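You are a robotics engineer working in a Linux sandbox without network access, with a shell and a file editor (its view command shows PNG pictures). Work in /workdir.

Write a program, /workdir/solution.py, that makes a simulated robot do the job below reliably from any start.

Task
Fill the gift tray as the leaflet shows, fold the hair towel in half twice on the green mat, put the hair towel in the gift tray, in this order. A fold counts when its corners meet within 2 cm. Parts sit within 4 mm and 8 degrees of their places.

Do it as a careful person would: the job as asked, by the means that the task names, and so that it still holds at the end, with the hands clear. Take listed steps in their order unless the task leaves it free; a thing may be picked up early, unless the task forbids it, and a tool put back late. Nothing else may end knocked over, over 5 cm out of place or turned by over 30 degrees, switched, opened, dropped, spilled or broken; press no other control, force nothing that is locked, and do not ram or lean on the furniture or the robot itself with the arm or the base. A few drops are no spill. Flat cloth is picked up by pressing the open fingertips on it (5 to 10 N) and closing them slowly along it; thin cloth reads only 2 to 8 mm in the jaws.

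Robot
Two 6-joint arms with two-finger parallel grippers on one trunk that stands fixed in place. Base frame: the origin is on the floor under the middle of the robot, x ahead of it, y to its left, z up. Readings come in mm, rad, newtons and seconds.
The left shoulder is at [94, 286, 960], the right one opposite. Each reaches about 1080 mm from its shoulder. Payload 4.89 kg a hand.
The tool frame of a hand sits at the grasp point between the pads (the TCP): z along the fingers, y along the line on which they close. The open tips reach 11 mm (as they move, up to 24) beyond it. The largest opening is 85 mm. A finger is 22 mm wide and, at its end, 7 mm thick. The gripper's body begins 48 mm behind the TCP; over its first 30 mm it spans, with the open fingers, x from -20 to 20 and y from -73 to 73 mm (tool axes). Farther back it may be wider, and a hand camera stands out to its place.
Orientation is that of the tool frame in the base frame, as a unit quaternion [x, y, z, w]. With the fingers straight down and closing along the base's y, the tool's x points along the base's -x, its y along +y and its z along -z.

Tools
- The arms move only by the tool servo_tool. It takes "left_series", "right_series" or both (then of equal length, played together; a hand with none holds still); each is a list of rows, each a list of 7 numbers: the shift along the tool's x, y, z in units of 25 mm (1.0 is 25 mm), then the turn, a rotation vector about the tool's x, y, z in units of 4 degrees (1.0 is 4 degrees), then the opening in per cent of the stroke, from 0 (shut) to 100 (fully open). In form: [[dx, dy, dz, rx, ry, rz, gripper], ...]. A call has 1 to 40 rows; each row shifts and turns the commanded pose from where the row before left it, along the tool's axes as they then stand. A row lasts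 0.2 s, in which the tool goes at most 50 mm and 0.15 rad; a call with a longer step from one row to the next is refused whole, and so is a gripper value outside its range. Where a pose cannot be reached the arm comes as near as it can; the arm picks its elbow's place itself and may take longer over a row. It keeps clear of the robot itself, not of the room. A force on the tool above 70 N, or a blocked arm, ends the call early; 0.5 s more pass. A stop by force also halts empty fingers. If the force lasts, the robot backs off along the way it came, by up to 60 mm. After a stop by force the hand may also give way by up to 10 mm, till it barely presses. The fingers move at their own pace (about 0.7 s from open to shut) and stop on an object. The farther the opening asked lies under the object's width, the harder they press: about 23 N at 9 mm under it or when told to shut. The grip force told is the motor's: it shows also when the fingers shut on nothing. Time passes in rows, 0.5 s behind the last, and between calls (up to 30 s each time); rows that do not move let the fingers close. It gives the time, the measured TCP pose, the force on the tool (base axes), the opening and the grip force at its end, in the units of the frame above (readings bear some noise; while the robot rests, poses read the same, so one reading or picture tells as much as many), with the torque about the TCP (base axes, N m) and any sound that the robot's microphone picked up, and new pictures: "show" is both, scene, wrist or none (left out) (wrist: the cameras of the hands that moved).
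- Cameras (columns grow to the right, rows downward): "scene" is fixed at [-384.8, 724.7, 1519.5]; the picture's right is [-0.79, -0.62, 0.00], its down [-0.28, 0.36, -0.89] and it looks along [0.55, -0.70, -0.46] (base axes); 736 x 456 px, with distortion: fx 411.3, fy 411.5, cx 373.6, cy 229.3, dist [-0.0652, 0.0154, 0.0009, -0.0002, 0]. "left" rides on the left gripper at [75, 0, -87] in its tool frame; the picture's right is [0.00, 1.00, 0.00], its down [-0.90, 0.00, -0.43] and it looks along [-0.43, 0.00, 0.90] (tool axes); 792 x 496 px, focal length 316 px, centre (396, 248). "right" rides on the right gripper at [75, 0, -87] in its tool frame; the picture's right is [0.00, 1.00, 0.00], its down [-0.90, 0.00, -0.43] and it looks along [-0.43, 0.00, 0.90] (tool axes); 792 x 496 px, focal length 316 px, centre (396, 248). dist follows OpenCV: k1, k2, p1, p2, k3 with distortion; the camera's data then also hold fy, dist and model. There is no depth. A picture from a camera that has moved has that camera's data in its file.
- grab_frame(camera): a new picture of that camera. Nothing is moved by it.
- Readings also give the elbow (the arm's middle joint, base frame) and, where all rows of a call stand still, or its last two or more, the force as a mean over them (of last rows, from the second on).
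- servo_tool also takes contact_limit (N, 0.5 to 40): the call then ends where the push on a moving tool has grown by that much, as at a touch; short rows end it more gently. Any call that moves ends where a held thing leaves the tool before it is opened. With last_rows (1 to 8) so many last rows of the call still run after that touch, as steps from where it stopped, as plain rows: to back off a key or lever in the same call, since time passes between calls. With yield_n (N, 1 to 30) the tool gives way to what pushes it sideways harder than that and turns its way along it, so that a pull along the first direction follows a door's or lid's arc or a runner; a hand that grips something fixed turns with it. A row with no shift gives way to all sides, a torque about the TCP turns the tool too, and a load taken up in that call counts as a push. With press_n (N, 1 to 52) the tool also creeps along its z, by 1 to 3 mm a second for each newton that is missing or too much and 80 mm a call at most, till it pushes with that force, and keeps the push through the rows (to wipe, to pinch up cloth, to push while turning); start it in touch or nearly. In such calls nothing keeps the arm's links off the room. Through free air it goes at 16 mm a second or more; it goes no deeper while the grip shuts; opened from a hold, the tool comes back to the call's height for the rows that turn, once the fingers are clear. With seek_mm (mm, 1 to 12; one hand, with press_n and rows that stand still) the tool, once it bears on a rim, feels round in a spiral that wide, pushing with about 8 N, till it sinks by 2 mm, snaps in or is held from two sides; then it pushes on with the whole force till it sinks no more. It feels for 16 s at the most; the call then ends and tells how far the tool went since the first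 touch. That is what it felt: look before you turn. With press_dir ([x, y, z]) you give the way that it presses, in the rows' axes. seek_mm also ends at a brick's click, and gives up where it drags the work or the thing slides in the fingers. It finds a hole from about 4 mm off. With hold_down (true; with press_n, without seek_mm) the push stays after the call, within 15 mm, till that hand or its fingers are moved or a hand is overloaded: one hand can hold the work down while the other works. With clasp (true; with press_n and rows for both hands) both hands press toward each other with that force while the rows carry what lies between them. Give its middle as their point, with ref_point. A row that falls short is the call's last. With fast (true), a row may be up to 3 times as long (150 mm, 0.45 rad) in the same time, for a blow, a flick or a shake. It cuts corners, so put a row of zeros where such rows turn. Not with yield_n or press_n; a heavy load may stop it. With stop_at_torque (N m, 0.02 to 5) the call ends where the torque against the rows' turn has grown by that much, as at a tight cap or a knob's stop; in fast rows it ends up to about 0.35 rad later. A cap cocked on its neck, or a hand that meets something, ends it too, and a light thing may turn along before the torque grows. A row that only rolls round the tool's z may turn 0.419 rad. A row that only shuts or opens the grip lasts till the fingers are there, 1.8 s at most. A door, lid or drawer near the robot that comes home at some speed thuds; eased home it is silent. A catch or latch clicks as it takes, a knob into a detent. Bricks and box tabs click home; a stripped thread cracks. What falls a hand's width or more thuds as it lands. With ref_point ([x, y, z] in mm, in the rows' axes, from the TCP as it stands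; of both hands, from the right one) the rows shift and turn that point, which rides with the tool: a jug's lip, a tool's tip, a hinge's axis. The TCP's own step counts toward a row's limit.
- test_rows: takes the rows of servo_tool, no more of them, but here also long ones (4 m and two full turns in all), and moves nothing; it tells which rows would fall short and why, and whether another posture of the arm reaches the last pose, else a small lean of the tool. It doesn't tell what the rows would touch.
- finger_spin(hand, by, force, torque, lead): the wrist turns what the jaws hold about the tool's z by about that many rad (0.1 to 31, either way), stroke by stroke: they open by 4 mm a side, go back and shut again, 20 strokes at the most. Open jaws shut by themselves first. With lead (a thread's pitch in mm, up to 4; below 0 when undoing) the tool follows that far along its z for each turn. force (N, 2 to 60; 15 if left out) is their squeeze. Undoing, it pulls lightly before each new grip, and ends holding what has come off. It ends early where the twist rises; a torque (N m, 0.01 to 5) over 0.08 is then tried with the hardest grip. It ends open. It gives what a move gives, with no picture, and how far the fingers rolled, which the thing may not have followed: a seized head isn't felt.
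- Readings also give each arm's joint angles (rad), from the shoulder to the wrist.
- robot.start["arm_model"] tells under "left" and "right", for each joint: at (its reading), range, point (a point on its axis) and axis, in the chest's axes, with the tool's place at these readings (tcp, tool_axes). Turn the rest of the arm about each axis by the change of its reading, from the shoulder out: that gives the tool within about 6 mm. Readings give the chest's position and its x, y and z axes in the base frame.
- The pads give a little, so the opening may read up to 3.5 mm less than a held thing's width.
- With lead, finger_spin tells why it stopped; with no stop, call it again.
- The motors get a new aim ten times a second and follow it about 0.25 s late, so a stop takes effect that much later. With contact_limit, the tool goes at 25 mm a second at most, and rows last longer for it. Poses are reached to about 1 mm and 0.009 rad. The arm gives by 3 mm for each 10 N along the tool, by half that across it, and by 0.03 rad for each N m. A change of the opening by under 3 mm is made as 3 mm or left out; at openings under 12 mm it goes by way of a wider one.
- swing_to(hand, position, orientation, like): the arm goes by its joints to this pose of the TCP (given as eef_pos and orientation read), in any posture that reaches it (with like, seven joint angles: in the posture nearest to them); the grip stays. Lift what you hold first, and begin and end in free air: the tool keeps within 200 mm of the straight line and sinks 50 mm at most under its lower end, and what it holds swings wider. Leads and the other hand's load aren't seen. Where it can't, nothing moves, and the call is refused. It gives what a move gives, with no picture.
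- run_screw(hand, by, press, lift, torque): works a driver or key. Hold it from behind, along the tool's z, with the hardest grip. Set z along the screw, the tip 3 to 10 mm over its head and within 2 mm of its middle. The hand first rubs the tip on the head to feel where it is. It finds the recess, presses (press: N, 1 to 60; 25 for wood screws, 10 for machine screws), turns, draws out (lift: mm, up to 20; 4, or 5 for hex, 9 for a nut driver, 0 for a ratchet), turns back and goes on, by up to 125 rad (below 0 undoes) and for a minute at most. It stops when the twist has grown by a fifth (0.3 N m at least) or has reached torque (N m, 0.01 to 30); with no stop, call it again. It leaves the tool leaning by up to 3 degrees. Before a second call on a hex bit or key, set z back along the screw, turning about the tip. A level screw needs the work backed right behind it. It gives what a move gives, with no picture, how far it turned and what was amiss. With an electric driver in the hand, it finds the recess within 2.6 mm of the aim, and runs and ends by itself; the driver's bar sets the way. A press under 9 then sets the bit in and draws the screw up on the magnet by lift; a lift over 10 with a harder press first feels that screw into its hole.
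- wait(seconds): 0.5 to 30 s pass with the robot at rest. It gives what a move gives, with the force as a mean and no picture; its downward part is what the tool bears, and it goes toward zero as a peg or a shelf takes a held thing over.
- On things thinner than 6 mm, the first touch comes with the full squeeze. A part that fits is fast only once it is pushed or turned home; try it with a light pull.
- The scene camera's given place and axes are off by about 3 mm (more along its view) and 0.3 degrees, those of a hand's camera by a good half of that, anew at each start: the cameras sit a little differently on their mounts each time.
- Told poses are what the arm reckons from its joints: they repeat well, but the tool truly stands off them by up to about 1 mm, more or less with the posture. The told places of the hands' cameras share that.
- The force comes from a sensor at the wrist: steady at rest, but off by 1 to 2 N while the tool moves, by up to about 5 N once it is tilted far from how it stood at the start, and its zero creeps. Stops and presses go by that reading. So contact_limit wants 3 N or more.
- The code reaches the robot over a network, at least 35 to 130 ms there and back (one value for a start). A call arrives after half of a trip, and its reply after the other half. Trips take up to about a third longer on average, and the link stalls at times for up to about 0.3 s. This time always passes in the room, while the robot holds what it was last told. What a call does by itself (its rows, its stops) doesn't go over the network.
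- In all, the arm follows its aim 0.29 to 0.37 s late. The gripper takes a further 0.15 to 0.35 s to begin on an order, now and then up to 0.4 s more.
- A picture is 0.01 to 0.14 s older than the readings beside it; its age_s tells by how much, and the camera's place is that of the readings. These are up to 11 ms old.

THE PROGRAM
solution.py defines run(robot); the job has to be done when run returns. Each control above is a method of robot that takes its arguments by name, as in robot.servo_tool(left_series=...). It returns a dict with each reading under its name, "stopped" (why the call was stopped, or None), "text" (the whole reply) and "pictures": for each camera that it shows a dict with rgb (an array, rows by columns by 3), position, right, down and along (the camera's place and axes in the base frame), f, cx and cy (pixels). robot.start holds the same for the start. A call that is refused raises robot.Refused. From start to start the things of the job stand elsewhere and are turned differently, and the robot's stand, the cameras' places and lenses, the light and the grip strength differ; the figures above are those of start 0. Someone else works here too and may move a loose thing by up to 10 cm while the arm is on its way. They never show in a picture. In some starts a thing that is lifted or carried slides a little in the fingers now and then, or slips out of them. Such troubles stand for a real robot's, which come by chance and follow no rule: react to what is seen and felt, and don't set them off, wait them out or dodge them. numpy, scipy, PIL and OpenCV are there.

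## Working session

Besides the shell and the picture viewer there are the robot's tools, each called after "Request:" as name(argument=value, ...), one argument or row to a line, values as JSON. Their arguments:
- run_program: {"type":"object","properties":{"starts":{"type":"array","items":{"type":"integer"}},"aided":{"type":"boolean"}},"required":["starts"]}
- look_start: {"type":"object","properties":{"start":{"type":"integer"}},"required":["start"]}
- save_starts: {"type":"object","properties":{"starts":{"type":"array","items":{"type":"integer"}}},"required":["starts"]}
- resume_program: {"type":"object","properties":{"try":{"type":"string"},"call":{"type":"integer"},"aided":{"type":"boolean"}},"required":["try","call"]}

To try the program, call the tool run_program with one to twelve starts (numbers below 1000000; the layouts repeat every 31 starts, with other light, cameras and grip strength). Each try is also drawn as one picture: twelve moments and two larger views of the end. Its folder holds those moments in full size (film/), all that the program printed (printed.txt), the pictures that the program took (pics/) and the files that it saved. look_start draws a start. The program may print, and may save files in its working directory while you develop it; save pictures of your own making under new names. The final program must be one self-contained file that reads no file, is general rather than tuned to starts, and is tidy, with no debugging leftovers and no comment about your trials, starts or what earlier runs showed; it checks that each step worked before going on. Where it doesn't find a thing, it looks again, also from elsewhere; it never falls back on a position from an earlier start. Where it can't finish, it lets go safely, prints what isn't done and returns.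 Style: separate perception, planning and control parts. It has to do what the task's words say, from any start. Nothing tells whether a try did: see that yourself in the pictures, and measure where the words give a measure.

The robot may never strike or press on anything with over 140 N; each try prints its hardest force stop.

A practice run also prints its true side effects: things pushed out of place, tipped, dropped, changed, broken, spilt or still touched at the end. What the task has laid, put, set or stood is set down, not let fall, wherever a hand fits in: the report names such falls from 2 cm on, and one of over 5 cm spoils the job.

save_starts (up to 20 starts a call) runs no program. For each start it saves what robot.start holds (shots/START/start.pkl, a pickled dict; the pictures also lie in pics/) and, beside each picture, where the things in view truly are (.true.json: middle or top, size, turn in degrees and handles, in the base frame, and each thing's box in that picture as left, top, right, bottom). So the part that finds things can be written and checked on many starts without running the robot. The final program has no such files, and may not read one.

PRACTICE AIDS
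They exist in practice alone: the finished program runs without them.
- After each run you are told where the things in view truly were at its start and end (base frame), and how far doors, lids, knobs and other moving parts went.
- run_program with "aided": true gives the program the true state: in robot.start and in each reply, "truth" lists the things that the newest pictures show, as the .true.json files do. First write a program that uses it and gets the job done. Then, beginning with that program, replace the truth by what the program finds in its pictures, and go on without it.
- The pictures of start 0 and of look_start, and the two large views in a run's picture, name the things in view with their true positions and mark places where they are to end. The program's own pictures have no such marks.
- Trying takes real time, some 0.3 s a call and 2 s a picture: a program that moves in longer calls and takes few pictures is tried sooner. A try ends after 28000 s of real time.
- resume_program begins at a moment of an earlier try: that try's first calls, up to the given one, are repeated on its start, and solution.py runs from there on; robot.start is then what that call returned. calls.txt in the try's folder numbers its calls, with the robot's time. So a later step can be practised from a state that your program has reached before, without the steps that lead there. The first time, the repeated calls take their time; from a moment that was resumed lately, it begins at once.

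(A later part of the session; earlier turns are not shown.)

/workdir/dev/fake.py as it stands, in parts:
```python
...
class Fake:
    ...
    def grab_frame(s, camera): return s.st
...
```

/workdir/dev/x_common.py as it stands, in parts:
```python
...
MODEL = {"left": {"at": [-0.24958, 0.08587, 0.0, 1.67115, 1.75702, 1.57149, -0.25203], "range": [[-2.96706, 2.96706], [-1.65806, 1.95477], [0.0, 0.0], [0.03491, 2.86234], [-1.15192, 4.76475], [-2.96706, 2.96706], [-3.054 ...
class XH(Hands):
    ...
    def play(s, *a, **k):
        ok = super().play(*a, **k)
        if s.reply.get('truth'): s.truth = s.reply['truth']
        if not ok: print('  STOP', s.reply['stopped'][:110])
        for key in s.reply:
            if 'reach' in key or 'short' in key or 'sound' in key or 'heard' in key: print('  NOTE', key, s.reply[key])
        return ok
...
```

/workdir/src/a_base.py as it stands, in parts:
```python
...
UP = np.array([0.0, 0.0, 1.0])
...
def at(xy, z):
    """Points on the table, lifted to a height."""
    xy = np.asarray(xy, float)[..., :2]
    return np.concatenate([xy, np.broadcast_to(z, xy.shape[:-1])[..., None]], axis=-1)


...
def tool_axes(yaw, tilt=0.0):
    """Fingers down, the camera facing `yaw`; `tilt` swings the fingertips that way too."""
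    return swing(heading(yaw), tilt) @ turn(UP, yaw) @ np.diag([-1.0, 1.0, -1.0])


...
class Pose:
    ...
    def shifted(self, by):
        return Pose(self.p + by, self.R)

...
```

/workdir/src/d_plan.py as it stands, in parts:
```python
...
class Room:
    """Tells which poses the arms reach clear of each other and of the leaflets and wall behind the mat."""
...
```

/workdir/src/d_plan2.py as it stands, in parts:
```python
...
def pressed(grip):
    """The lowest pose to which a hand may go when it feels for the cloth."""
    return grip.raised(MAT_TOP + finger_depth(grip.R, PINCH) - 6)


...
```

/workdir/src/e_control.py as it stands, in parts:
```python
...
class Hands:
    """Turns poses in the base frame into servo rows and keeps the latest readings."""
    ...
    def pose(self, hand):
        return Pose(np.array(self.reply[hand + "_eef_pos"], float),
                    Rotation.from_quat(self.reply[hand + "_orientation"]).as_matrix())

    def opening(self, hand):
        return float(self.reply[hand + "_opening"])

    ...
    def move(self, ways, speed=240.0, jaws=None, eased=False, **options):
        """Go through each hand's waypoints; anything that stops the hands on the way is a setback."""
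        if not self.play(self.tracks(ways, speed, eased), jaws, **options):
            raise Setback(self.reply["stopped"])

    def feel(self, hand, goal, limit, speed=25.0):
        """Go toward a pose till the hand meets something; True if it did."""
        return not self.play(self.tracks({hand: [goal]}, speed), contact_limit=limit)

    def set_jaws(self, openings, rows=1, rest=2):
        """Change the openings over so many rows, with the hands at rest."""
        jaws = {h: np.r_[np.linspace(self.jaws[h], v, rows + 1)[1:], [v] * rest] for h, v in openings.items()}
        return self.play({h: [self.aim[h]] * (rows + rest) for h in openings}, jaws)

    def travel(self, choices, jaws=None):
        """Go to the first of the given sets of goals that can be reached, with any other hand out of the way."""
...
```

```bash
cd /workdir; cat src/g_towel.py src/h_run.py; cat dev/note.py dev/x2.py dev/cfg.py dev/dry.py dev/t_run.py; nproc; free -g
```

```text
class Folder:
    """Spreads the towel, folds it twice and tows it into the tray, going by what it looks like after each step."""

    LOOK_HEIGHT = 450.0
    OPEN = (TOWEL_WIDTH, TOWEL_LENGTH), (13, 22)
    STRIP = (TOWEL_WIDTH / 2 + 5, TOWEL_LENGTH + 5), (12, 22)
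    PACKET = (TOWEL_WIDTH / 2 + 7, TOWEL_LENGTH / 2 + 9), (14, 14)

    def __init__(self, hands, bench):
        self.hands, self.bench, self.room = hands, bench, hands.room
        self.place = plan_place(self.room.mat)
        self.watcher = self.room.nearest(self.place.o)[0]
        self.expected = self.room.mat.o
        self.away = self.place.u
        self.just_held, self.missed = [], []
        self.leeway = 12

    def calibrate(self):
        corners = self.room.mat.corners(np.array(MAT_SIZE) - 120)
        spot = min(corners, key=lambda xy: length(xy - self.room.arms[self.watcher].base[:2]))
        self.hands.calibrate(self.watcher, spot, self.LOOK_HEIGHT)

    def inspect(self, layers=1):
        """The towel's outline, from more than one place where a first view does not hold all of it."""
        views, target = [], self.expected
        for attempt in range(4):
            views.append(self.hands.look(target, self.LOOK_HEIGHT + 20 * attempt, [self.place.yaw], [self.watcher],
                                         slants=(10, 17, 24, 32, 40), lead=10.0, jaws=dict.fromkeys(HANDS, 0.0)))
            cloth = Cloth(views, self.room.mat, MAT_TOP + layers * LAYER / 2 + 1,
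                          lambda xy: ~self.room.tray.holds(xy, np.add(TRAY_SIZE, 10)))
            if cloth.found and cloth.hidden.mean() < 0.01:
                break
            target = cloth.outline[cloth.hidden].mean(0) if cloth.found else self.room.mat.point(0, 150 * (-1) ** attempt)
        if not cloth.found:
            raise Setback("the towel is not to be seen")
        self.expected = cloth.centre
        return cloth

    def step(self):
        """Do what the towel's present shape calls for; True once it has been taken to the tray."""
        cloth = self.inspect()
        sheet = cloth.sheet(self.away)
        note_cloth(self, cloth, sheet)
        if sheet and sheet.measures(*self.PACKET):
            return self.stow(sheet)
        if sheet and sheet.measures(*self.STRIP):
            self.fold_crosswise(sheet)
        elif sheet and sheet.measures(*self.OPEN):
            self.fold_lengthwise(sheet)
        else:
            self.open_out(cloth)
        return False

    def take(self, grips, height, lean=(0.0, 0.0)):
        """Pinch the cloth at each grip, feeling for it from a height above the mat."""
        self.hands.travel([{h: grip.shifted(height * UP) for h, grip in grips.items()}], dict.fromkeys(grips, PINCH))
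        for hand, grip in grips.items():
            if not self.hands.pinch(hand, lean):
                self.missed.append(grip.p[:2])
                raise Setback("the fingers did not get hold of the towel")
        self.missed = []

    def slide(self, start, goal):
        """Push the towel over the mat with two fingertips."""
        hands = self.hands
        hand, first, last = plan_slide(self.room, start, goal)
        hands.travel([{hand: first}], {hand: 70})
        note_held(self, f'slide {hand[0]} {start.local(goal.o).round()} {wrap(goal.yaw - start.yaw) / DEG:.0f}')
        hands.feel(hand, pressed(first), 3)
        hands.move({hand: [last.raised(hands.aim[hand].p[2])]}, 70, eased=True,
                   press_n=3, press_dir=[float(v) for v in -first.R[2]])
        hands.move({hand: [hands.aim[hand].raised(SAFE)]}, 120)
        self.expected = goal.o

    def open_out(self, cloth):
        """Lift the towel by two corners, stretch the cloth between them and trail it on to the mat."""
        hands, place = self.hands, self.place
        pairs = corner_pairs(cloth, place, self.just_held, self.missed)
        astray = length(cloth.centre - place.o) > 40
        plan = plan_opening(self.room, place, pairs[:1] if astray else pairs[:5])
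        if plan is None and astray:
            return self.slide(Frame(cloth.centre, place.yaw), place)
        if plan is None:
            raise Setback("no two corners of the towel can be reached")
        both, half = plan

        def ways(half, part):
            return {spreading.hand: spreading.way(half)[part] for spreading in both}

        self.take({spreading.hand: spreading.grip for spreading in both}, 45)
        note_open(self, both)
        hands.move({spreading.hand: [spreading.grip.raised(SAFE)] for spreading in both}, 150)
        hands.move(ways(half, np.s_[:1]), 150, eased=True)
        hands.play(hands.tracks(ways(197, np.s_[:1]), 12), contact_limit=3.5)
        half = min(length(hands.pose("left").p - hands.pose("right").p) / 2 - 2, 195)
        note_held(self, f'half {half:.0f}')
        hands.move(ways(half, np.s_[1:2]), 150, eased=True)
        hands.move(ways(half, np.s_[2:]), 130, eased=True)
        self.just_held = [hands.aim[h].p[:2] for h in HANDS]
        self.expected, self.away = place.o, place.u
        hands.set_jaws(dict.fromkeys(HANDS, 30), rest=1)
        hands.move({h: [hands.aim[h].shifted(at(-20 * self.place.u, 90))] for h in HANDS}, 150)

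    def fold_lengthwise(self, sheet):
        """Lift the towel by its long middle line, so that the halves hang together, and lay them down."""
        hands, away = self.hands, sheet.frame.u
        grips, lifts, lays = plan_lengthwise_fold(self.room, sheet)
        self.take(grips, 12)
        note_held(self, 'f1')
        hands.move(lifts, 120, eased=True)
        hands.move(lays, 120, eased=True)
        hands.set_jaws(dict.fromkeys(HANDS, 16), rest=1)
        hands.move({h: [hands.aim[h].shifted(at(-35 * away, 12)), hands.aim[h].shifted(at(-45 * away, 80))]
                    for h in HANDS}, 100)
        self.expected = sheet.frame.point(-37, 0)

    def fold_crosswise(self, strip):
        """Carry the left end of the strip over to the right one and let its flap fall forward."""
        hands = self.hands
        plan = plan_crosswise_fold(self.room, strip, self.leeway)
        if plan is None:
            goal, self.leeway = plan_strip_place(self.room, strip, self.room.mat)
            if length(goal.o - strip.frame.o) > 1 or goal.yaw != strip.frame.yaw:
                self.leeway += 10
                return self.slide(strip.frame, goal)
            plan = plan_crosswise_fold(self.room, strip, self.leeway)
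        hand, grip, arc, out = plan
        self.take({hand: grip}, 14, -strip.frame.v)
        note_held(self, f'f2 {hand[0]}{np.degrees(np.arccos(min(1, -grip.R[2, 2]))):.0f}>{np.degrees(np.arccos(min(1, -out[-1].R[2, 2]))):.0f}')
        hands.move({hand: arc}, 130, eased=True)
        hands.play({hand: [arc[-1].shifted(rise * UP) for rise in (0, 3, 6, 6)]}, {hand: [20, 30, 30, 30]})
        hands.move({hand: out}, 100)
        self.expected = strip.frame.point(0, -TOWEL_LENGTH / 4)

    def stow(self, packet):
        """Take the folded towel by its spine and tow it over the tray's wall into the bay."""
        hands, opening, onward = self.hands, 42.0, packet.frame.v
        self.bench.look_at_tray()
        tray = self.room.tray
        lined_up = abs(wrap(packet.frame.yaw - tray.yaw)) < 30 * DEG and self.room.mat.holds(packet.corners, np.add(MAT_SIZE, 10)).all()
        plan = lined_up and plan_stowing(self.room, packet, tray)
        if not plan:
            self.slide(packet.frame, Frame(self.room.mat.point(tray.u @ (tray.o - self.room.mat.o), 0), tray.yaw))
            self.away = tray.u
            return False
        hand, ready, ways = plan
        hands.travel([{hand: ready}], {hand: opening})
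        hands.feel(hand, ready.shifted(-16 * UP), 3, 20)
        hands.move({hand: [hands.aim[hand].shifted(at(-28 * onward, 1))]}, 60)
        jaws = np.r_[np.linspace(opening, 0, 7)[1:], 0, 0, 0]
        shut = opening - np.maximum(np.r_[opening, jaws[:-1]], 12)
        hands.play({hand: [hands.aim[hand].shifted(at(-0.354 * gone * onward, -0.27 * gone)) for gone in shut]}, {hand: jaws})
        note_held(self, f'spine {hand[0]}')
        if hands.opening(hand) < 4:
            raise Setback("the fingers did not get hold of the folded towel")
        for way, speed in zip(ways, (100, 100, 60)):
            hands.move({hand: way}, speed, eased=True)
            note_rel(self, hand)
        end = hands.aim[hand]
        hands.play({hand: [end.shifted(rise * UP) for rise in (0, 2, 4, 4)]}, {hand: [20, 24, 24, 24]})
        hands.move({hand: ways[-1]}, 100)
        self.expected = tray.point(BAY, 0)
        return True

    def lay_back(self):
        """After a setback: trail what is still held on to the mat, let go and rise."""
        hands = self.hands
        for hand in HANDS:
            if hands.holds_cloth(hand) and hands.aim[hand].p[2] > TABLE + 60:
                spot = self.place.point(60, SIDE[hand] * 100)
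                hands.move({hand: [Pose(at(spot, TABLE + 45), tool_axes(self.place.yaw - SIDE[hand] * 45 * DEG, 20 * DEG))]}, 130)
            if hands.aim[hand].p[2] < SAFE:
                hands.set_jaws({hand: 35})
                hands.move({hand: [hands.aim[hand].raised(SAFE)]}, 100)
        self.expected = self.place.o


def retry(hands, times, step):
    """Run a step till it works; between tries the hands let go and rise."""
    for left in reversed(range(times)):
        try:
            return step()
        except Setback as setback:
            note('SETBACK', setback)
            let_go(hands)
            if not left:
                raise


def let_go(hands):
    for hand in HANDS:
        if hands.aim[hand].p[2] < SAFE:
            hands.set_jaws({hand: hands.opening(hand) + 12})
            hands.move({hand: [hands.aim[hand].raised(SAFE)]}, 100)


def run(robot):
    hands = Hands(robot, Room(robot.start))
    bench = Bench(hands)
    bench.survey()
    Filler(hands, bench).fill()
TUNE = dict(skew=18, reach=36, short=52, gap=20, cross=0, z=95)
LOG = []
def note(*a): print(*a)
def truth_corners(f):
    t = [t for t in f.hands.dbg.get('truth') or [] if 'towel' in t['name']]
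    return np.array(t[0]['own_corners']) if t else None
def rel(c, frame):
    q = frame.local(c); return q, round(max(length(a - b) for a in q for b in q))
def note_cloth(f, cloth, sheet):
    c = truth_corners(f); s = f"t{f.hands.reply['time']:.0f} a{cloth.area / 272 / 415:.2f} {getattr(cloth, 'dbg', '')} {sheet.sides.round().astype(int).tolist() if sheet else ''}"
    if c is not None and sheet:
        q, S = rel(c, sheet.frame); k = sheet.frame.local(sheet.corners)
        if sheet.sides[2] < 300: q = q[np.argsort(c[:, 2])]; s += f' S{S} {(q - k[1]).round().astype(int).tolist()}'
        elif sheet.sides[0] < 200: q = q[np.argsort(c[:, 2] + 100 * (q[:, 1] > 0))]; s += f' {(q - k[[1, 1, 2, 2]]).round().astype(int).tolist()}'
        else: s += f' {[(q[np.linalg.norm(q - p, axis=1).argmin()] - p).round().astype(int).tolist() for p in k]}'
    print(s.replace(', ', ','))
def note_held(f, tag): print(' ', tag, [f.hands.opening(h) for h in HANDS if f.hands.jaws[h] == 0 and f.hands.opening(h) > 0.5], end=';')
def note_rel(f, hand): pass
def grab(hands, hand):
    hands.dbg = hands.robot.grab_frame(camera=hand); return hands.dbg
def note_open(f, both):
    c = truth_corners(f); k = [] if c is None else [(int(np.linalg.norm(c[:, :2] - b.grip.p[:2], axis=1).argmin()), int(np.linalg.norm(c[:, :2] - b.grip.p[:2], axis=1).min())) for b in both]
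    note_held(f, f"open{both[0].sense:+.0f} {k}".replace(', ', ','))
def note_fail(*a): pass
def run(robot):
    hands = Hands(robot, Room(robot.start)); bench = Bench(hands); bench.survey()
    if FILL:
        try: Filler(hands, bench).fill()
        except Setback as e: print('GAVE UP', e)
    f = Folder(hands, bench); f.calibrate()
    for k in range(STEPS):
        try:
            if f.step(): break
        except Setback as e:
            print('SETBACK', str(e)[:90]); f.lay_back()
    cloth = f.inspect(); note_cloth(f, cloth, cloth.sheet(hands.room.tray.u))
FILL, STEPS = False, 8
"""towel steps on a fake robot, ideal shapes, all layouts"""
import sys,time; sys.path.insert(0,'dev')
from fake import Fake; from truth import things
exec(open('solution.py').read())
Fake.grab_frame=lambda s,camera: {**s.st,'pictures':s.start['pictures']}
Hands.view=lambda s,h:None; view_shift=lambda *a:None; Bench.look_at_tray=lambda s,*a:None
Hands.feel=lambda s,h,g,l,speed=25: s.move({h:[g.shifted(5*UP)]})
log=[]; note_held=lambda f,t:log.append(t)
tl=lambda R:round(np.degrees(np.arccos(min(1,-R[2,2]))))
note_open=lambda f,b:log.append(f'o{b[0].sense:+.0f}'+'/'.join(f'{tl(x.grip.R)},{tl(x.axes)}' for x in b))
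_look=Hands.look
def look(s,*a,**k):
    _look(s,*a,**k); h=(k.get('hands') or a[3])[0]; log.append(f"L{h[0]}{np.degrees(np.arccos(min(1,-s.aim[h].R[2,2]))):.0f}")
Hands.look=look
WHY=[]
_al=Room.allows
def why(s,poses,spare):
    for h,p in poses.items():
        if s.body(h,p,spare) is None:
            tag=f"{h[0]}{p.p.round().astype(int).tolist()}"; m,s.mat=s.mat,None; b=s.body(h,p,spare); s.mat=m
            if b is not None:
                H=b[...,2]-TABLE; U=m.local(b)[...,0]; e=s.RADII[:,None]-np.minimum(np.maximum(.87*(236-U)+.49*H,H-268),510-U); return f'{tag} leaflet seg{e.max(1).argmax()} by {e.max():.0f}'
            r=s.arms[h].solve(p)
            return tag+(' reach' if r is None or r[0][2]<.17+.04*spare else ' cam' if (p.p+p.R@[75,0,-95])[2]<TABLE+52 else f' joint{r[0].round(1)}')
    return 'gap '+str([p.p.round().astype(int).tolist() for p in poses.values()])
def al(s,p,spare=0.):
    ok=_al(s,p,spare)
    if not ok: WHY.append(why(s,p,spare))
    return ok
Room.allows=al
class C:
    def __init__(s,c,m=None): s.c=c; s.m=m; s.centre=(c.min(0)+c.max(0))/2
    stripe_between=lambda s,a,b:0
    def tips(s): m=s.c.mean(0) if s.m is None else s.m; return [Corner(p,np.array([heading(bearing(m-p)+a) for a in(-.7,.7)]),1.5) for p in s.c]
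class S2:
    def __init__(s,W,ks): s.t=[Sheet(W.corners((272,415))).corner(k) for k in ks]; s.centre=W.o
    stripe_between=lambda s,a,b:0
    def tips(s): return s.t
done=set()
def note_fail(a,p,e):
    if V: print('  F',a,p.o.round(),e,sorted({w for w in WHY if '[480' not in w},key=lambda w:int(w.split()[-1]) if 'by' in w else 9 if 'cam' in w else 50)[:5])
    WHY.clear()
import os; V=os.environ.get('V')
for i in map(int,sys.argv[1:]) if sys.argv[1:] else range(31):
    T=things(i); m=T.get('green mat') or dict(top=[855,175],yaw=0); M=Frame(np.array(m['top'][:2],float),m['yaw']*DEG+np.pi/2)
    r=Fake(i); hands=Hands(r,Room(r.start)); b=Bench(hands); hands.room.mat=M; hands.room.tray=M.moved(55,390); t=time.time(); WHY.clear()
    try: f=Folder(hands,b)
    except Setback as e: print(i,e,[w for w in WHY if "[480" not in w][-14:]); continue
    W=f.place; log.clear()
    full=(*M.o,M.yaw) not in done; done.add((*M.o,M.yaw))
    def see(xy): hands.look(xy,450,[W.yaw],[f.watcher],slants=(10,17,24,32,40),lead=10)
    heap=np.array(T['hair towel']['own_corners'])[1:,:2]; St={}
    _slide=f.slide
    def slide(a,b): _slide(a,b); St['to']=b; St['by']=b.o-a.o
    f.slide=slide
    def again(fn,arg,nxt):
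        St.clear(); fn(arg)
        if St: see(f.expected); arg=nxt(St.copy()); St.clear(); fn(arg); assert not St,'slid twice'
        return arg
    def folds():
        strip=again(f.fold_crosswise,Sheet(W.moved(-34,0).corners((140,420))),lambda s:Sheet(s['to'].corners((140,420))))
        see(f.expected); again(f.stow,Sheet(strip.frame.moved(0,-102).corners((140,215))),lambda s:Sheet(s['to'].corners((140,215))))
    steps=[lambda:see(M.o),lambda:again(f.open_out,C(heap),lambda s:C(heap+s['by']))]
    if full: steps=[f.calibrate]+steps+[lambda:see(W.o),lambda:f.open_out(C(np.array([W.point(130,205),W.point(130,-205),W.point(-110,90),W.point(-110,-90)]))),lambda:see(W.o),
        lambda:f.open_out(S2(W,(0,3))),lambda:f.open_out(S2(W,(1,2))),lambda:f.fold_lengthwise(Sheet(W.corners((272,415)))),lambda:see(W.point(-37,0)),folds]
    bad=False
    for k,s in enumerate(steps):
        WHY.clear()
        try: s()
        except (Setback,AssertionError) as e: log.append(f'\n   <<{k} {str(e)[:14]}: {[w for w in WHY if '[480' not in w][:1]} .. {WHY[-1:]}>>'); bad=True
    if full or bad: print(i,M.o,round(M.yaw/DEG),W.o.round(),' '.join(x for x in log if x[:4] not in('open','half','f1') and x[0]!='L'),f'{time.time()-t:.0f}s')
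"""top views with detection for the inspections of runs: t_run.py [-s scale] [-c cols] RUN[:first[:last]] ..."""
import sys,glob,re; sys.path.insert(0,'dev')
exec(open('solution.py').read()); note=lambda *a:None
from load import load; from truth import things; from mont import mont
def draw(v,M,C,size=(480,640),step=1.6,away=None):
    P=v.plan(M,size,MAT_TOP+5,step); im=np.clip(P.rgb*P.seen[...,None],0,255).astype(np.uint8)[::-1,::-1,::-1].copy()
    px=lambda p:((np.array(size[::-1])/2-M.local(p)[...,::-1])/step).round().astype(np.int32)
    if not C.found: return im
    cv2.polylines(im,[px(C.outline)],True,(0,0,255),1)
    for c in C.tips():
        for e in c.edges: cv2.line(im,tuple(px(c.tip)),tuple(px(c.tip+30*e)),(255,0,0),2)
        cv2.putText(im,str(round(c.angle/DEG)),tuple(px(c.tip+14*c.outward)-[8,-4]),0,0.4,(255,255,255),1)
    S=C.sheet(M.u)
    for k,(a,b) in enumerate(corner_pairs(C,M,[],[])[:1]): cv2.line(im,tuple(px(a.tip)),tuple(px(b.tip)),(255,0,255),1); cv2.putText(im,f'{C.stripe_between(a.tip,b.tip):.2f} {length(a.tip-b.tip):.0f}',(200,16),0,0.5,(255,255,255),1)
    if S: cv2.polylines(im,[px(S.corners)],True,(0,255,0),1)
    return im
def matof(s):
    m=things(s%31).get('green mat') or dict(top=[855,175],yaw=0); return Frame(np.array(m['top'][:2],float),m['yaw']*DEG+np.pi/2)
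def looks(run):
    r=glob.glob(f'runs/{run}')[0]; M=matof(int(r.split('start')[1])); W=plan_place(M); out=[]
    for f in sorted(glob.glob(r+'/pics/*[tl].json')):
        d=load(f)
        if d['position'][2]>TABLE+420 and d['position'][2]<TABLE+530 and abs(wrap(bearing(d['right'])-W.yaw-np.pi/2))<.1 and int(f.split('/')[-1][:3])>9: out.append((f,d))
    return M,W,out
if __name__=='__main__':
    a=sys.argv[1:]; o=dict(s=1.0,c=4)
    while a[0][0]=='-': o[a[0][1]]=float(a[1]); a=a[2:]
    ims=[];L=[]
    for spec in a:
        run,*rng=spec.split(':'); M,W,out=looks(run)
        for f,d in out[slice(*(int(x) if x else None for x in rng+['']))] if rng else out:
            v=View(d,0,0,white_balance(View(d,0),M)); C=Cloth([v],M,MAT_TOP+4,lambda xy:~M.moved(55,390).holds(xy,(278,278))); ims.append(draw(v,W,C)); L.append(run[-3:]+' '+f.split('/')[-1][:3])
    mont(ims,'view/a.png',int(o['c']),o['s'],L)
2
               total        used        free      shared  buff/cache   available
Mem:               3           0           3           0           0           3
Swap:              0           0           0
```

```bash
cd /workdir; ls -d runs/035*; for r in runs/035_start9 runs/035_start1; do echo $r; cat $r/printed.txt; ls $r/pics | tr '\n' ' '; done; cat dev/crop.py dev/load.py dev/mont.py
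```

```text
runs/035_start0
runs/035_start1
runs/035_start12
runs/035_start4
runs/035_start5
runs/035_start9
runs/035_start9
shift -5.5 3.5 0.97
t15 a0.33  
  open-1 [(3,32),(1,32)] [6.0, 6.8];  half 186 [4.8, 4.0];t67 a0.54  
  open+1 [(2,34),(1,25)] [6.4, 8.4];  half 166 [6.4, 8.0];t112 a0.75  
  open-1 [(3,34),(1,24)] [6.0, 9.6];  half 195 [4.8, 8.8];t158 a0.59  
  open+1 [(2,33),(1,34)] [6.4, 6.8];  half 168 [6.4, 4.4];t207 a0.99 (4,8) [273,275,412,402] [[-1,-2],[-4,-3],[-1,3],[-4,1]]
SETBACK the fingers did not get hold of the towel
t240 a0.95 (2,10) [256,251,406,403] [[-1,-4],[-1,-2],[0,2],[-4,1]]
  open-1 [(3,35),(0,33)] [4.4, 10.0];  half 167 [4.4, 7.6];t278 a0.97 (4,12) [269,269,399,411] [[0,-3],[-2,-1],[-1,3],[-2,0]]
  f1 [6.4, 6.8];t318 a0.51 (5,18) [142,138,408,417] [[-9,6],[-4,1],[-7,4],[-3,-3]]
  f2 r12>12 [6.0];t337 a0.26 (8,5) [142,143,204,220] S122 [[-10,13],[-2,8],[-7,2],[-25,123]]
000_left.json 000_left.png 000_right.json 000_right.png 000_scene.json 000_scene.png 002_left.json 002_left.png 003_right.json 003_right.png 006_right.json 006_right.png 009_right.json 009_right.png 011_right.json 011_right.png 032_right.json 032_right.png 052_right.json 052_right.png 054_right.json 054_right.png 073_right.json 073_right.png 091_right.json 091_right.png 105_right.json 105_right.png 121_right.json 121_right.png 134_right.json 134_right.png 143_right.json 143_right.png runs/035_start1
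shift 0.0 -3.0 0.94
t15 a0.35  
  open-1 [(3,31),(1,30)] [4.8, 5.1];  half 188 [4.8, 4.5];t70 a0.58  
  open+1 [(2,30),(1,28)] [6.0, 6.9];  half 167 [5.7, 4.5];t121 a0.93 (11,25) 
  open-1 [(3,31),(0,30)] [5.7, 6.9];  half 175 [5.7, 6.0];t169 a1.02 (5,7) [273,280,407,420] [[-3,3],[-4,1],[-3,-1],[3,-4]]
  f1 [5.1, 5.7];t208 a0.53 (6,15) [144,141,415,429] [[-9,12],[-5,4],[-3,-8],[-9,-3]]
  f2 r0>0 [7.5];t227 a0.28 (6,5) [144,147,210,222] S13 [[-10,15],[-5,7],[-4,7],[-7,20]]
  spine l [8.7];Traceback (most recent call last):
  File "<frozen runpy>", line 203, in _run_module_as_main
  File "<frozen runpy>", line 88, in _run_code
  File "solution.py", line 1405, in run
    cloth = f.inspect(); note_cloth(f, cloth, cloth.sheet(hands.room.tray.u))
  File "solution.py", line 1202, in inspect
    raise Setback("the towel is not to be seen")
<run_path>.Setback: the towel is not to be seen
000_left.json 000_left.png 000_right.json 000_right.png 000_scene.json 000_scene.png 002_left.json 002_left.png 003_right.json 003_right.png 006_right.json 006_right.png 009_right.json 009_right.png 011_right.json 011_right.png 031_right.json 031_right.png 051_right.json 051_right.png 070_right.json 070_right.png 084_right.json 084_right.png 093_right.json 093_right.png 095_left.json 095_left.png 109_right.json 109_right.png 111_right.json 111_right.png 113_right.json 113_right.png 115_right.json 115_right.png import sys,cv2; sys.path.insert(0,'/workdir/dev'); from mont import mont
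cols,scale=int(sys.argv[1]),float(sys.argv[2]); x0,y0,x1,y1=map(int,sys.argv[3].split(',')); fs=sys.argv[4:]
mont([cv2.imread(f)[y0:y1,x0:x1] for f in fs],'/workdir/view/a.png',cols,scale,[f.replace('/pics/','/').replace('.png','').replace('runs/','').replace('start','')[-20:] for f in fs])
import json, cv2, numpy as np
def load(path):
    path = str(path).replace('.png','').replace('.json','')
    d = json.load(open(path + '.json')); d['rgb'] = cv2.imread(path + '.png')[..., ::-1].copy(); return d
import sys,cv2,numpy as np
def mont(files,out,cols,scale=1.0,labels=None):
    ims=[cv2.imread(f) if isinstance(f,str) else f for f in files]
    h=max(i.shape[0] for i in ims);w=max(i.shape[1] for i in ims)
    w2,h2=int(w*scale),int(h*scale)
    rows=(len(ims)+cols-1)//cols
    M=np.zeros((rows*h2,cols*w2,3),np.uint8)
    for k,i in enumerate(ims):
        j=cv2.resize(i,None,fx=scale,fy=scale,interpolation=cv2.INTER_AREA if scale<1 else cv2.INTER_CUBIC)[:h2,:w2]
        j=j.copy()
        if labels: cv2.putText(j,str(labels[k]),(4,16),0,0.55,(0,0,0),3);cv2.putText(j,str(labels[k]),(4,16),0,0.55,(255,255,255),1)
        r,c=divmod(k,cols);M[r*h2:r*h2+j.shape[0],c*w2:c*w2+j.shape[1]]=j
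    cv2.imwrite(out,M)
if __name__=='__main__':
    out,cols,scale=sys.argv[1],int(sys.argv[2]),float(sys.argv[3])
    fs=sys.argv[4:]
    mont(fs,out,cols,scale,[f.replace('/pics/','/').replace('.png','')[-28:] for f in fs])
```

```bash
cd /workdir; rm -f view/a.png; ls runs/035_start5/pics runs/035_start12/pics runs/035_start0/pics | grep png | tr '\n' ' '; python3 dev/crop.py 2 1.6 200,110,600,360 runs/035_start9/pics/143_right.png runs/035_start1/pics/093_right.png runs/035_start9/pics/134_right.png runs/035_start9/pics/105_right.png
```

```text
000_left.png 000_right.png 000_scene.png 002_left.png 003_right.png 006_right.png 009_right.png 011_right.png 032_right.png 052_right.png 055_right.png 073_right.png 091_right.png 109_right.png 126_right.png 139_right.png 155_right.png 000_left.png 000_right.png 000_scene.png 002_left.png 003_right.png 006_right.png 009_right.png 011_right.png 031_right.png 051_right.png 070_right.png 085_right.png 095_right.png 097_left.png 000_left.png 000_right.png 000_scene.png 002_left.png 003_right.png 006_right.png 009_right.png 011_right.png 031_right.png 051_right.png 069_right.png 084_right.png 101_right.png 110_right.png 113_left.png 
```

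View /workdir/view/a.png

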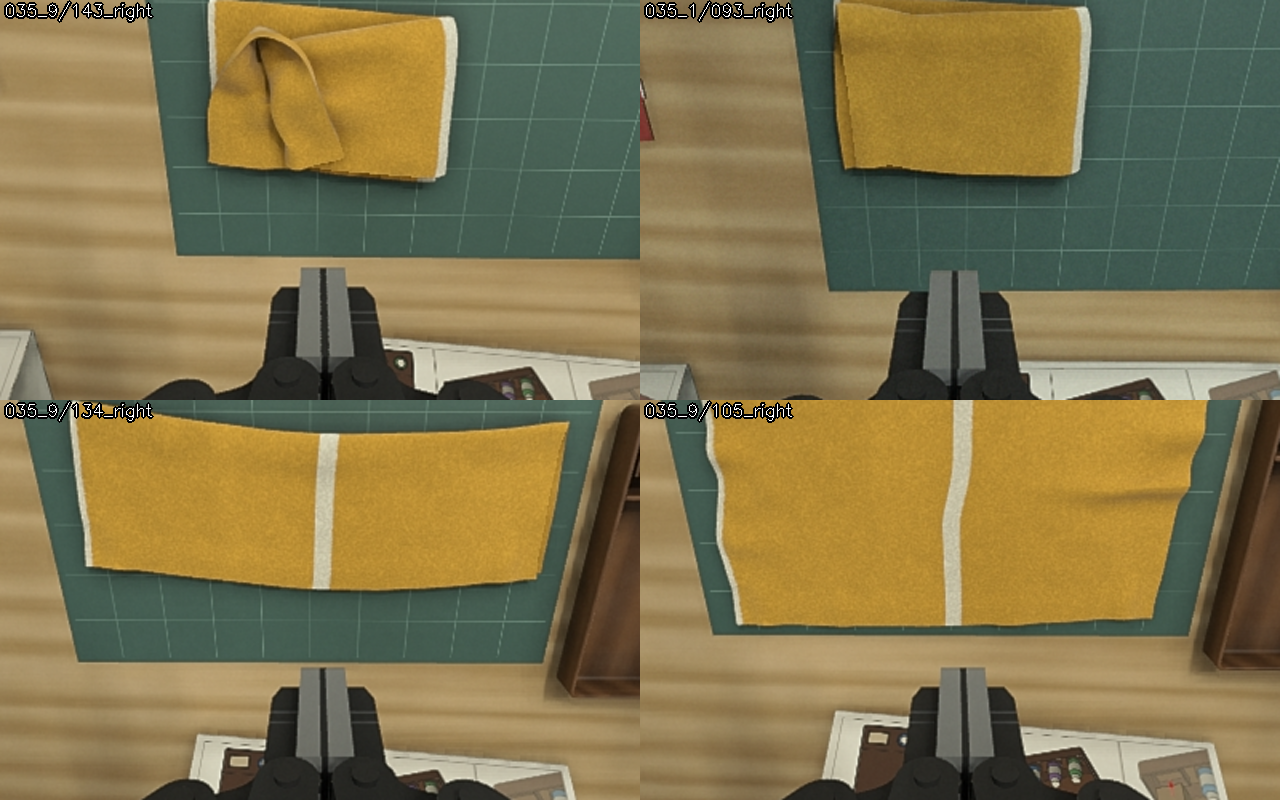

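```bash
cd /workdir; ls runs/035_start9; sed -n '92,106p' runs/035_start9/calls.txt | cut -c1-260; echo; cat runs/035_start0/printed.txt | head -12;  cat runs/035_start5/printed.txt | head -14; cat runs/035_start4/printed.txt | head -14; cat runs/035_start12/printed.txt | head -8
```

```text
calls.txt
film
film.png
pics
printed.txt
solution.py
92 278.3 s grab_frame
93 282.7 s servo_tool
94 284.4 s servo_tool
95 293.7 s servo_tool
96 295.4 s servo_tool
97 304.5 s servo_tool
98 307.4 s servo_tool
99 310.7 s servo_tool
100 312.2 s servo_tool
101 314.2 s servo_tool
102 317.9 s servo_tool
103 318.0 s grab_frame
104 320.6 s servo_tool
105 322.3 s servo_tool
106 325.6 s servo_tool

shift -9.5 -1.5 0.96
t15 a0.39  
  open-1 [(3,31),(1,28)] [8.8, 8.4];  half 194 [8.0, 4.0];t63 a0.58  
  open+1 [(2,29),(1,35)] [4.4, 11.6];  half 183 [4.0, 6.8];t116 a0.88  
  open-1 [(3,30),(1,17)] [5.2, 4.8];  half 194 [4.8, 4.4];t159 a0.58  
  open+1 [(2,29),(1,27)] [6.8, 6.0];  half 182 [6.8, 5.2];t204 a0.92 (4,17) [207,276,406,406] [[4,-10],[1,-6],[0,-7],[1,-2]]
  open-1 [(3,31),(0,30)] [7.2, 8.8];  half 178 [6.8, 8.0];t253 a1.00 (8,12) [272,263,393,419] [[0,2],[0,0],[-2,-2],[11,-33]]
  open+1 [(2,30),(1,32)] [4.0, 8.0];  half 181 [4.0, 4.8];t304 a1.02 (2,10) [277,276,420,409] [[-1,0],[-4,-2],[-1,-5],[0,-1]]
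SETBACK the fingers did not get hold of the towel
t340 a0.98 (3,10) [258,263,409,412] [[-1,0],[0,-1],[-3,-3],[0,-2]]
  open-1 [(3,30),(0,31)] [8.0, 8.8];  half 171 [4.4, 6.0];t382 a1.00 (4,12) [271,276,400,420] [[-2,-1],[-2,-1],[-2,-3],[2,-4]]
shift -1.0 -5.5 0.96
t14 a0.30 (19,39) 
  open+1 [(3,31),(1,33)] [4.4, 3.7];  half 188 [4.4, 3.1];t56 a0.55  
  open-1 [(3,23),(0,33)] [7.1, 7.5];  half 169 [6.8, 5.1];t99 a0.93 (2,19) [271,240,396,406] [[-2,1],[1,0],[-2,8],[1,-3]]
  open+1 [(2,31),(1,33)] [4.4, 4.4];  half 173 [4.4, 4.4];t138 a1.01 (5,14) [275,277,418,407] [[0,-1],[-2,-3],[-5,-2],[-1,-1]]
  f1 [4.1, 4.8];t172 a0.50 (5,21) [127,140,410,430] [[-36,26],[-8,1],[-5,0],[-2,-15]]
  open-1 [(2,121),(0,72)] [10.9, 8.5];  half 171 [10.5, 7.5];t208 a0.51 (6,19) [150,135,399,409] [[1,3],[-33,-11],[-17,-10],[-3,-8]]
  f2 r12>12 [9.2];t227 a0.28 (8,6) [150,149,209,214] S96 [[5,21],[-27,3],[-7,3],[-31,96]]
  spine l [8.8];Traceback (most recent call last):
  File "<frozen runpy>", line 203, in _run_module_as_main
  File "<frozen runpy>", line 88, in _run_code
  File "solution.py", line 1405, in run
shift 2.0 0.5 0.97
t14 a0.32  
  open-1 [(3,32),(1,29)] [6.1, 7.5];  half 195 [6.1, 5.4];t67 a0.60  
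  open+1 [(2,33),(1,33)] [6.5, 4.1];  half 164 [4.1, 4.1];t111 a0.85  
  open-1 [(3,34),(1,36)] [5.1, 8.5];  half 195 [5.1, 8.5];t158 a0.58  
  open+1 [(2,34),(1,33)] [4.1, 8.8];  half 167 [4.1, 6.1];t199 a0.83  
  open-1 [(3,35),(1,34)] [5.4, 9.2];  half 195 [5.4, 8.8];t245 a0.57  
  open+1 [(2,35),(1,40)] [7.1, 8.8];  half 167 [6.5, 8.2];t292 a0.78  
  open+1 [(2,34),(1,33)] [6.5, 4.8];  half 176 [6.5, 2.7];t340 a0.99 (4,13) [274,272,414,400] [[-1,0],[1,4],[-1,0],[0,1]]
  f1 [5.1, 6.5];t379 a0.51 (3,16) [141,138,413,421] [[-10,7],[-1,4],[-5,0],[-3,-4]]
shift 0.0 -4.0 0.94
t14 a0.33  
  open+1 [(3,31),(1,39)] [6.5, 3.9];  half 195 [6.0, 3.6];t64 a0.60  
  open-1 [(3,16),(0,33)] [4.4, 6.5];  half 176 [3.9, 4.4];t108 a0.93 (6,23) [280,244,406,416] [[3,5],[-3,1],[-1,2],[35,-2]]
  open+1 [(2,32),(1,31)] [6.0, 6.5];  half 173 [6.0, 4.4];t155 a1.03 (4,6) [283,280,418,412] [[5,1],[-2,1],[-5,1],[1,2]]
  f1 [5.2, 5.7];t195 a0.53 (4,16) [144,142,415,427] [[-9,10],[-4,3],[-6,-1],[-4,-8]]
  f2 r12>12 [8.8];t220 a0.28 (6,5) [145,146,208,223] S14 [[-10,16],[-4,9],[-5,6],[-7,20]]
  spine l [8.8];Traceback (most recent call last):
```

```bash
cd /workdir; cat dev/e16.py; grep -n "def fold1_mid" -A24 dev/x_cloth.py dev/e9.py | cut -c1-250 | head -80; grep -n "def pinch" -A14 dev/x_cloth.py dev/x_common.py | cut -c1-250
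```

```text
KEYS = __KEYS__
def run(robot):
    b = XH(robot); k = robot.k if FAKE(robot) else int(np.argmin([length(np.array(robot.start['left_eef_pos']) - q) for q in KEYS])); print('variant', k)
    spread(b)
    fold1_skew(b, *[(10,), (16,), (22,), (28,), (16, 46), (22, 36, 50, 2, 24)][k])
    e, u, v = fold2(b); take(b, e, u, v)
    if k == 0: drag_in(b, u, v, 0, 835)
    if k == 1: drag_in(b, u, v, 20, 870)
    if k == 2: drag_in(b, u, v, 45, 850)
    if k == 3: hang_in(b, u, v, 0)
    if k == 4: drag_in(b, u, v, -20, 840)
    if k == 5: hang_in(b, u, v, 20)
dev/e9.py:18:def fold1_mid(b, roll, shift):
dev/e9.py-19-    c = FLAT if FAKE(b.robot) else b.corners()
dev/e9.py-20-    mL, mR = (c[2] + c[3])[:2] / 2, (c[0] + c[1])[:2] / 2; v = unit(mL - mR); u = -leftward(v); a = bearing(u)
dev/e9.py-21-    P = {'left': Pose(at(mL - 14 * v + shift * u, 770), tool_axes(a - np.pi / 2, D(8))), 'right': Pose(at(mR + 14 * v + shift * u, 770), tool_axes(a + np.pi / 2, D(8)))}
dev/e9.py-22-    b.move({h: [Pose(at(P[h].p, 880), P[h].R)] for h in HANDS}, speed=240)
dev/e9.py-23-    grab(b, P, 36)
dev/e9.py-24-    def go(pts, r): glide(b, {h: [at(P[h].p[:2] + s * u, z) for s, z in pts] for h in HANDS}, 120, ends={h: turn(at(v, 0), -D(r)) @ P[h].R for h in HANDS})
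dev/e9.py-25-    go([(0, 860), (70, 912)], roll / 2)
dev/e9.py-26-    go([(20, 885), (-20, 850), (-85, 785), (-105, 772 - roll / 9)], roll)
dev/e9.py-27-    b.picture('right'); tw(b, 'laid1')
dev/e9.py-28-    b.work_jaws({h: 16 for h in HANDS}, rows=1, rest=1)
dev/e9.py-29-    b.move({h: [b.aim[h].shifted(at(-35 * u, 12)), b.aim[h].shifted(at(-45 * u, 80))] for h in HANDS}, speed=100)
dev/e9.py-30-    look(b, name='fold1'); tw(b, 'FOLD1')
dev/e9.py-31-def carry(b, P, T, lift, ends=None):
dev/e9.py-32-    s = np.linspace(0, 1, 13)[1:]
dev/e9.py-33-    glide(b, {h: [at(P[h].p[:2] + (T[h][:2] - P[h].p[:2]) * (1 - np.cos(np.pi * k)) / 2, 771 + (T[h][2] - 771) * k + lift * np.sin(np.pi * k)) for k in s] for h in P}, 130, ends=ends)
dev/e9.py-34-def fold1_edge(b, g, short):
dev/e9.py-35-    c = FLAT if FAKE(b.robot) else b.corners()
dev/e9.py-36-    v = unit((c[3] - c[0])[:2]); u = -leftward(v); a = bearing(u); w = 34
dev/e9.py-37-    P = {'left': Pose(at(c[3][:2] - 14 * v + (g - w / 2) * u, 770), tool_axes(a - np.pi / 2, D(15))), 'right': Pose(at(c[0][:2] + 14 * v + (g - w / 2) * u, 770), tool_axes(a + np.pi / 2, D(15)))}
dev/e9.py-38-    b.move({h: [Pose(at(P[h].p, 880), P[h].R)] for h in HANDS}, speed=240)
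dev/e9.py-39-    grab(b, P, w); b.picture('right'); tw(b, 'pinch1')
dev/e9.py-40-    W = (c[1] + c[2] - c[0] - c[3])[:2] @ u / 2
dev/e9.py-41-    carry(b, P, {h: at(P[h].p[:2] + (W - (g - w / 2) - short) * u, 779) for h in HANDS}, 95)
dev/e9.py-42-    b.picture('right'); tw(b, 'laid1')
dev/x_common.py:31:    def pinch(s, poses, opening=40, press=7, rows=8, touch=True):
dev/x_common.py-32-        s.move({h: [Pose(at(p.p, 850), p.R), Pose(at(p.p, 785), p.R)] for h, p in poses.items()}, jaws={h: opening for h in poses})
dev/x_common.py-33-        for h, p in poses.items():
dev/x_common.py-34-            s.move({h: [Pose(at(p.p, 750), p.R)]}, speed=25, contact_limit=4)
dev/x_common.py-35-        s.st('touch')
dev/x_common.py-36-        s.work_jaws({h: 0 for h in poses}, rows=rows, press_n=press)
dev/x_common.py-37-def ease(n):
dev/x_common.py-38-    return [(1 - np.cos(np.pi * (k + 1) / n)) / 2 for k in range(n)]
dev/x_common.py-39-def smooth_path(points, speed, ramp=4):
dev/x_common.py-40-    """rows along a polyline with eased start and end"""
dev/x_common.py-41-    pts = np.array(points, float); s = np.r_[0, np.cumsum(np.linalg.norm(np.diff(pts, axis=0), axis=1))]
dev/x_common.py-42-    n = max(2, int(np.ceil(s[-1] / (speed * ROW_TIME))))
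dev/x_common.py-43-    v = np.convolve(np.ones(n), np.hanning(ramp + 2)[1:-1]); u = np.cumsum(v) / v.sum() * s[-1]
dev/x_common.py-44-    return np.stack([np.interp(u, s, pts[:, k]) for k in range(pts.shape[1])], 1)
dev/x_common.py-45-def glide(b, pts, speed, ends=None):
```

```bash
cd /workdir; sed -n 1,30p dev/x_common.py | cut -c1-220; cat dev/b.sh; sed -n '20,30p' runs/016_start0/calls.txt; cat runs/016_start0/printed.txt | cut -c1-200 | head -20; sed -n '78,88p' runs/035_start12/calls.txt
```

```text
import pickle, time
D = np.radians
FAKE = lambda r: type(r).__name__ == 'Fake'
MODEL = {"left": {"at": [-0.24958, 0.08587, 0.0, 1.67115, 1.75702, 1.57149, -0.25203], "range": [[-2.96706, 2.96706], [-1.65806, 1.95477], [0.0, 0.0], [0.03491, 2.86234], [-1.15192, 4.76475], [-2.96706, 2.96706], [-3.054
class XH(Hands):
    def __init__(s, robot):
        super().__init__(robot); s.truth = robot.start.get('truth')
        s.arms = {h: Arm(robot.start.get('arm_model', MODEL)[h], np.array(robot.start['chest position'])) for h in HANDS}
    def play(s, *a, **k):
        ok = super().play(*a, **k)
        if s.reply.get('truth'): s.truth = s.reply['truth']
        if not ok: print('  STOP', s.reply['stopped'][:110])
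        for key in s.reply:
            if 'reach' in key or 'short' in key or 'sound' in key or 'heard' in key: print('  NOTE', key, s.reply[key])
        return ok
    def picture(s, cam, name=None):
        rep = s.robot.grab_frame(camera=cam)
        if rep.get('truth'): s.truth = rep['truth']
        if name: pickle.dump((rep['pictures'][cam], rep.get('truth')), open(name + '.pkl', 'wb'))
        return rep['pictures'][cam]
    def thing(s, name):
        for t in s.truth:
            if t['name'] == name: return t
    def corners(s): return np.array(s.thing('hair towel')['own_corners'])
    def st(s, tag):
        t = s.thing('hair towel')
        print(f"{tag} t={s.reply['time']}", *[f"{h[0]}:{np.round(s.pose(h).p).astype(int).tolist()} F{s.force(h).tolist()} o={s.opening(h)}" for h in HANDS])
        if t: print('     tw', np.array(t['own_corners']).astype(int).tolist(), t['lies_open'], t['top_z'])
# build solution.py from src/ (+ dev/note.py + extra debug files)
cd /workdir; cat src/*.py dev/note.py "$@" > solution.py; python3 -m py_compile solution.py; date
20 53.8 s grab_frame
21 55.3 s servo_tool
22 57.3 s servo_tool
23 58.2 s servo_tool
24 61.7 s servo_tool
25 61.8 s grab_frame
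26 64.3 s servo_tool
27 65.8 s servo_tool
28 66.9 s servo_tool
29 75.6 s servo_tool
30 78.1 s servo_tool
variant 0
flat t=34.5 o=[30.0, 29.6] z=[950, 1018] [[655, -375, 747], [928, -355, 745], [915, 44, 754], [648, 41, 745]] 1.0 754.0
laid1 t=53.7 o=[4.0, 4.4] z=[766, 766] [[780, -372, 745], [783, -366, 751], [775, 45, 756], [769, 45, 746]] 0.5 759.0
FOLD1 t=61.7 o=[15.9, 16.4] z=[949, 1019] [[780, -372, 745], [784, -366, 751], [775, 44, 756], [770, 44, 746]] 0.51 766.0
pinch2 t=75.6 o=[15.9, 7.2] z=[1000, 772] [[777, -368, 745], [780, -363, 751], [774, 31, 756], [769, 31, 746]] 0.48 765.0
laid2 t=86.3 o=[15.9, 2.8] z=[1000, 772] [[663, -12, 745], [688, 9, 750], [758, 39, 745], [691, 84, 745]] 0.28 792.0
FOLD2 t=92.7 o=[15.9, 31.6] z=[1000, 939] [[663, -12, 745], [688, 9, 750], [758, 39, 745], [691, 84, 746]] 0.28 792.0
   spread [108, 108]
pinch3 t=109.6 o=[18.4, 31.6] z=[781, 1000] [[673, -13, 744], [694, 11, 750], [769, 38, 746], [682, 87, 745]] 0.23 800.0
carried t=113.9 o=[17.2, 31.6] z=[901, 1000] [[873, 284, 748], [854, 282, 815], [918, 300, 835], [863, 287, 748]] 0.16 911.0
BAY t=124.9 o=[85.2, 31.6] z=[928, 1000] [[873, 278, 748], [878, 298, 753], [918, 306, 748], [854, 295, 748]] 0.21 807.0
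   spread [65, 65]
78 246.4 s servo_tool
79 248.8 s servo_tool
80 251.8 s servo_tool
81 253.8 s servo_tool
```

```bash
cd /workdir; grep -n "^MODEL" dev/x_common.py | cut -d: -f2- > dev/model.py; cat > dev/x3.py <<'EOF'
def run(robot):
    global PINCH
    hands = Hands(robot, Room({**robot.start, 'arm_model': robot.start.get('arm_model', MODEL)}))
    tr = lambda h: np.array([t for t in robot.grab_frame(camera='scene')['truth'] if 'towel' in t['name']][0]['own_corners'])
    c = tr('left'); print(c.round())
    trials = [('left', 0.07, 0, 30, 7), ('right', 0.93, 0, 34, 7), ('left', 0.25, 0, 26, 7), ('right', 0.75, 0, 38, 7), ('right', 0.5, 0, 22, 7),
              ('left', 0.07, 75, 34, 4), ('right', 0.93, 75, 38, 4), ('left', 0.3, 75, 42, 3), ('right', 0.7, 75, 30, 10), ('right', 0.5, 75, 34, 7)]
    for h, s, back, o, press in trials:
        PINCH = o
        xy = c[2, :2] + s * (c[1, :2] - c[2, :2]) + [-24 - back, 0]
        g = Pose(at(xy, 790), tool_axes(0.0))
        try:
            hands.travel([{h: g}], {h: o})
            hands.feel(h, pressed(g), 3)
            start, jaws = hands.aim[h], np.r_[np.linspace(PINCH, 0, 9)[1:], 0, 0]
            hands.play({h: [start] * 10}, {h: jaws}, press_n=press)
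            a = hands.opening(h); z = hands.pose(h).p[2]
            hands.move({h: [hands.aim[h].shifted(35 * UP)]}, 100)
            print(h, s, back, 'open', o, 'press', press, 'z', start.p[2].round(1), z, 'read', a, hands.opening(h), tr(h)[:, 2].round().tolist())
            hands.move({h: [hands.aim[h].shifted(-32 * UP)]}, 100)
            hands.set_jaws({h: o}, rest=1)
        except Setback as e: print('SB', e)
EOF
bash dev/b.sh dev/model.py dev/x3.py
```

```text
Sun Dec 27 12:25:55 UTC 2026
```

Request:
resume_program(
  try="016_start0",
  call=25,
  aided=true,
)

```text
start 0: the program ran to its end; ended at 224 s after 71 calls; force stops 0; side effects: wk towel is still touched; picture: runs/036_start0/film.png
truly, at the start (base frame, mm): mini shampoo middle [654.0, 365.0, 782.0], turned 115.0 degrees; mini conditioner middle [629.0, 277.0, 782.0], turned 74.0 degrees; mini shower gel middle [655.0, 218.0, 782.0], turned -85.0 degrees; wrapped soap middle [635.0, 143.0, 760.0], turned 158.0 degrees; hair towel middle [795.0, -185.0, 762.0], its own corners [[793.0, -189.0, 746.0], [919.0, -281.0, 749.0], [865.0, -75.0, 745.0], [678.0, -76.0, 745.0]], 38% lying open; green mat top [775.0, -155.0, 742.0], turned -90.0 degrees; gift tray top [864.0, 235.0, 745.0], turned 180.0 degrees; gift tray middle [830.0, 235.0, 757.0], turned 180.0 degrees
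truly, at the end (base frame, mm): mini shampoo middle [654.0, 365.0, 782.0], turned 115.0 degrees; mini conditioner middle [629.0, 277.0, 782.0], turned 74.0 degrees; mini shower gel middle [655.0, 218.0, 782.0], turned -85.0 degrees; wrapped soap middle [635.0, 143.0, 760.0], turned 158.0 degrees; hair towel middle [718.0, -169.0, 749.0], its own corners [[771.0, -370.0, 745.0], [778.0, -360.0, 752.0], [783.0, 20.0, 752.0], [780.0, 30.0, 746.0]], 48% lying open; green mat top [775.0, -155.0, 742.0], turned -90.0 degrees; gift tray top [864.0, 235.0, 745.0], turned 180.0 degrees; red mailer left inner wall middle [733.0, -561.0, 741.0], turned to -0.0 degrees (shut 90.0, open 0.0); gift tray middle [830.0, 235.0, 757.0], turned 180.0 degrees
truly, parts that move: red mailer left inner wall turns from 90 (shut) to 0 (open) degrees: -0 at the start, -0 to -0 on the way, -0 at the end; red mailer left wall top turns from 90 (shut) to 0 (open) degrees: -0 at the start, -0 to -0 on the way, -0 at the end; red mailer left lid wing turns from 90 (shut) to 0 (open) degrees: 0 at the start, 0 to 0 on the way, 0 at the end; red mailer left back ear turns from 90 (shut) to 0 (open) degrees: 0 at the start, 0 to 0 on the way, 0 at the end; red mailer left outer wall turns from 90 (shut) to 0 (open) degrees: -0 at the start, -0 to -0 on the way, -0 at the end; red mailer left front ear turns from 90 (shut) to 0 (open) degrees: -0 at the start, -0 to -0 on the way, -0 at the end; red mailer lid turns from 90 (shut) to 0 (open) degrees: -0 at the start, -0 to -0 on the way, -0 at the end; red mailer back wall turns from 90 (shut) to 0 (open) degrees: -0 at the start, -0 to -0 on the way, -0 at the end
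[[ 780. -372.  745.]
 [ 784. -366.  751.]
 [ 775.   44.  756.]
 [ 770.   44.  746.]]
left 0.07 0 open 30 press 7 z 773.8 773.3 read 7.6 7.2 [745.0, 751.0, 774.0, 766.0]
right 0.93 0 open 34 press 7 z 771.9 771.0 read 6.0 4.4 [745.0, 782.0, 751.0, 746.0]
left 0.25 0 open 26 press 7 z 774.2 773.3 read 4.0 3.6 [745.0, 751.0, 752.0, 746.0]
right 0.75 0 open 38 press 7 z 771.9 771.7 read 6.8 5.6 [745.0, 749.0, 751.0, 746.0]
right 0.5 0 open 22 press 7 z 772.8 773.0 read 4.0 3.6 [745.0, 758.0, 752.0, 746.0]
left 0.07 75 open 34 press 4 z 772.0 773.1 read 7.6 7.6 [745.0, 759.0, 749.0, 745.0]
right 0.93 75 open 38 press 4 z 770.8 771.9 read 11.6 11.6 [745.0, 749.0, 753.0, 746.0]
left 0.3 75 open 42 press 3 z 771.8 773.1 read 7.2 6.4 [745.0, 752.0, 753.0, 746.0]
right 0.7 75 open 30 press 10 z 772.5 774.0 read 7.6 7.2 [745.0, 752.0, 752.0, 746.0]
right 0.5 75 open 34 press 7 z 771.9 772.3 read 7.6 6.0 [745.0, 752.0, 752.0, 746.0]
```

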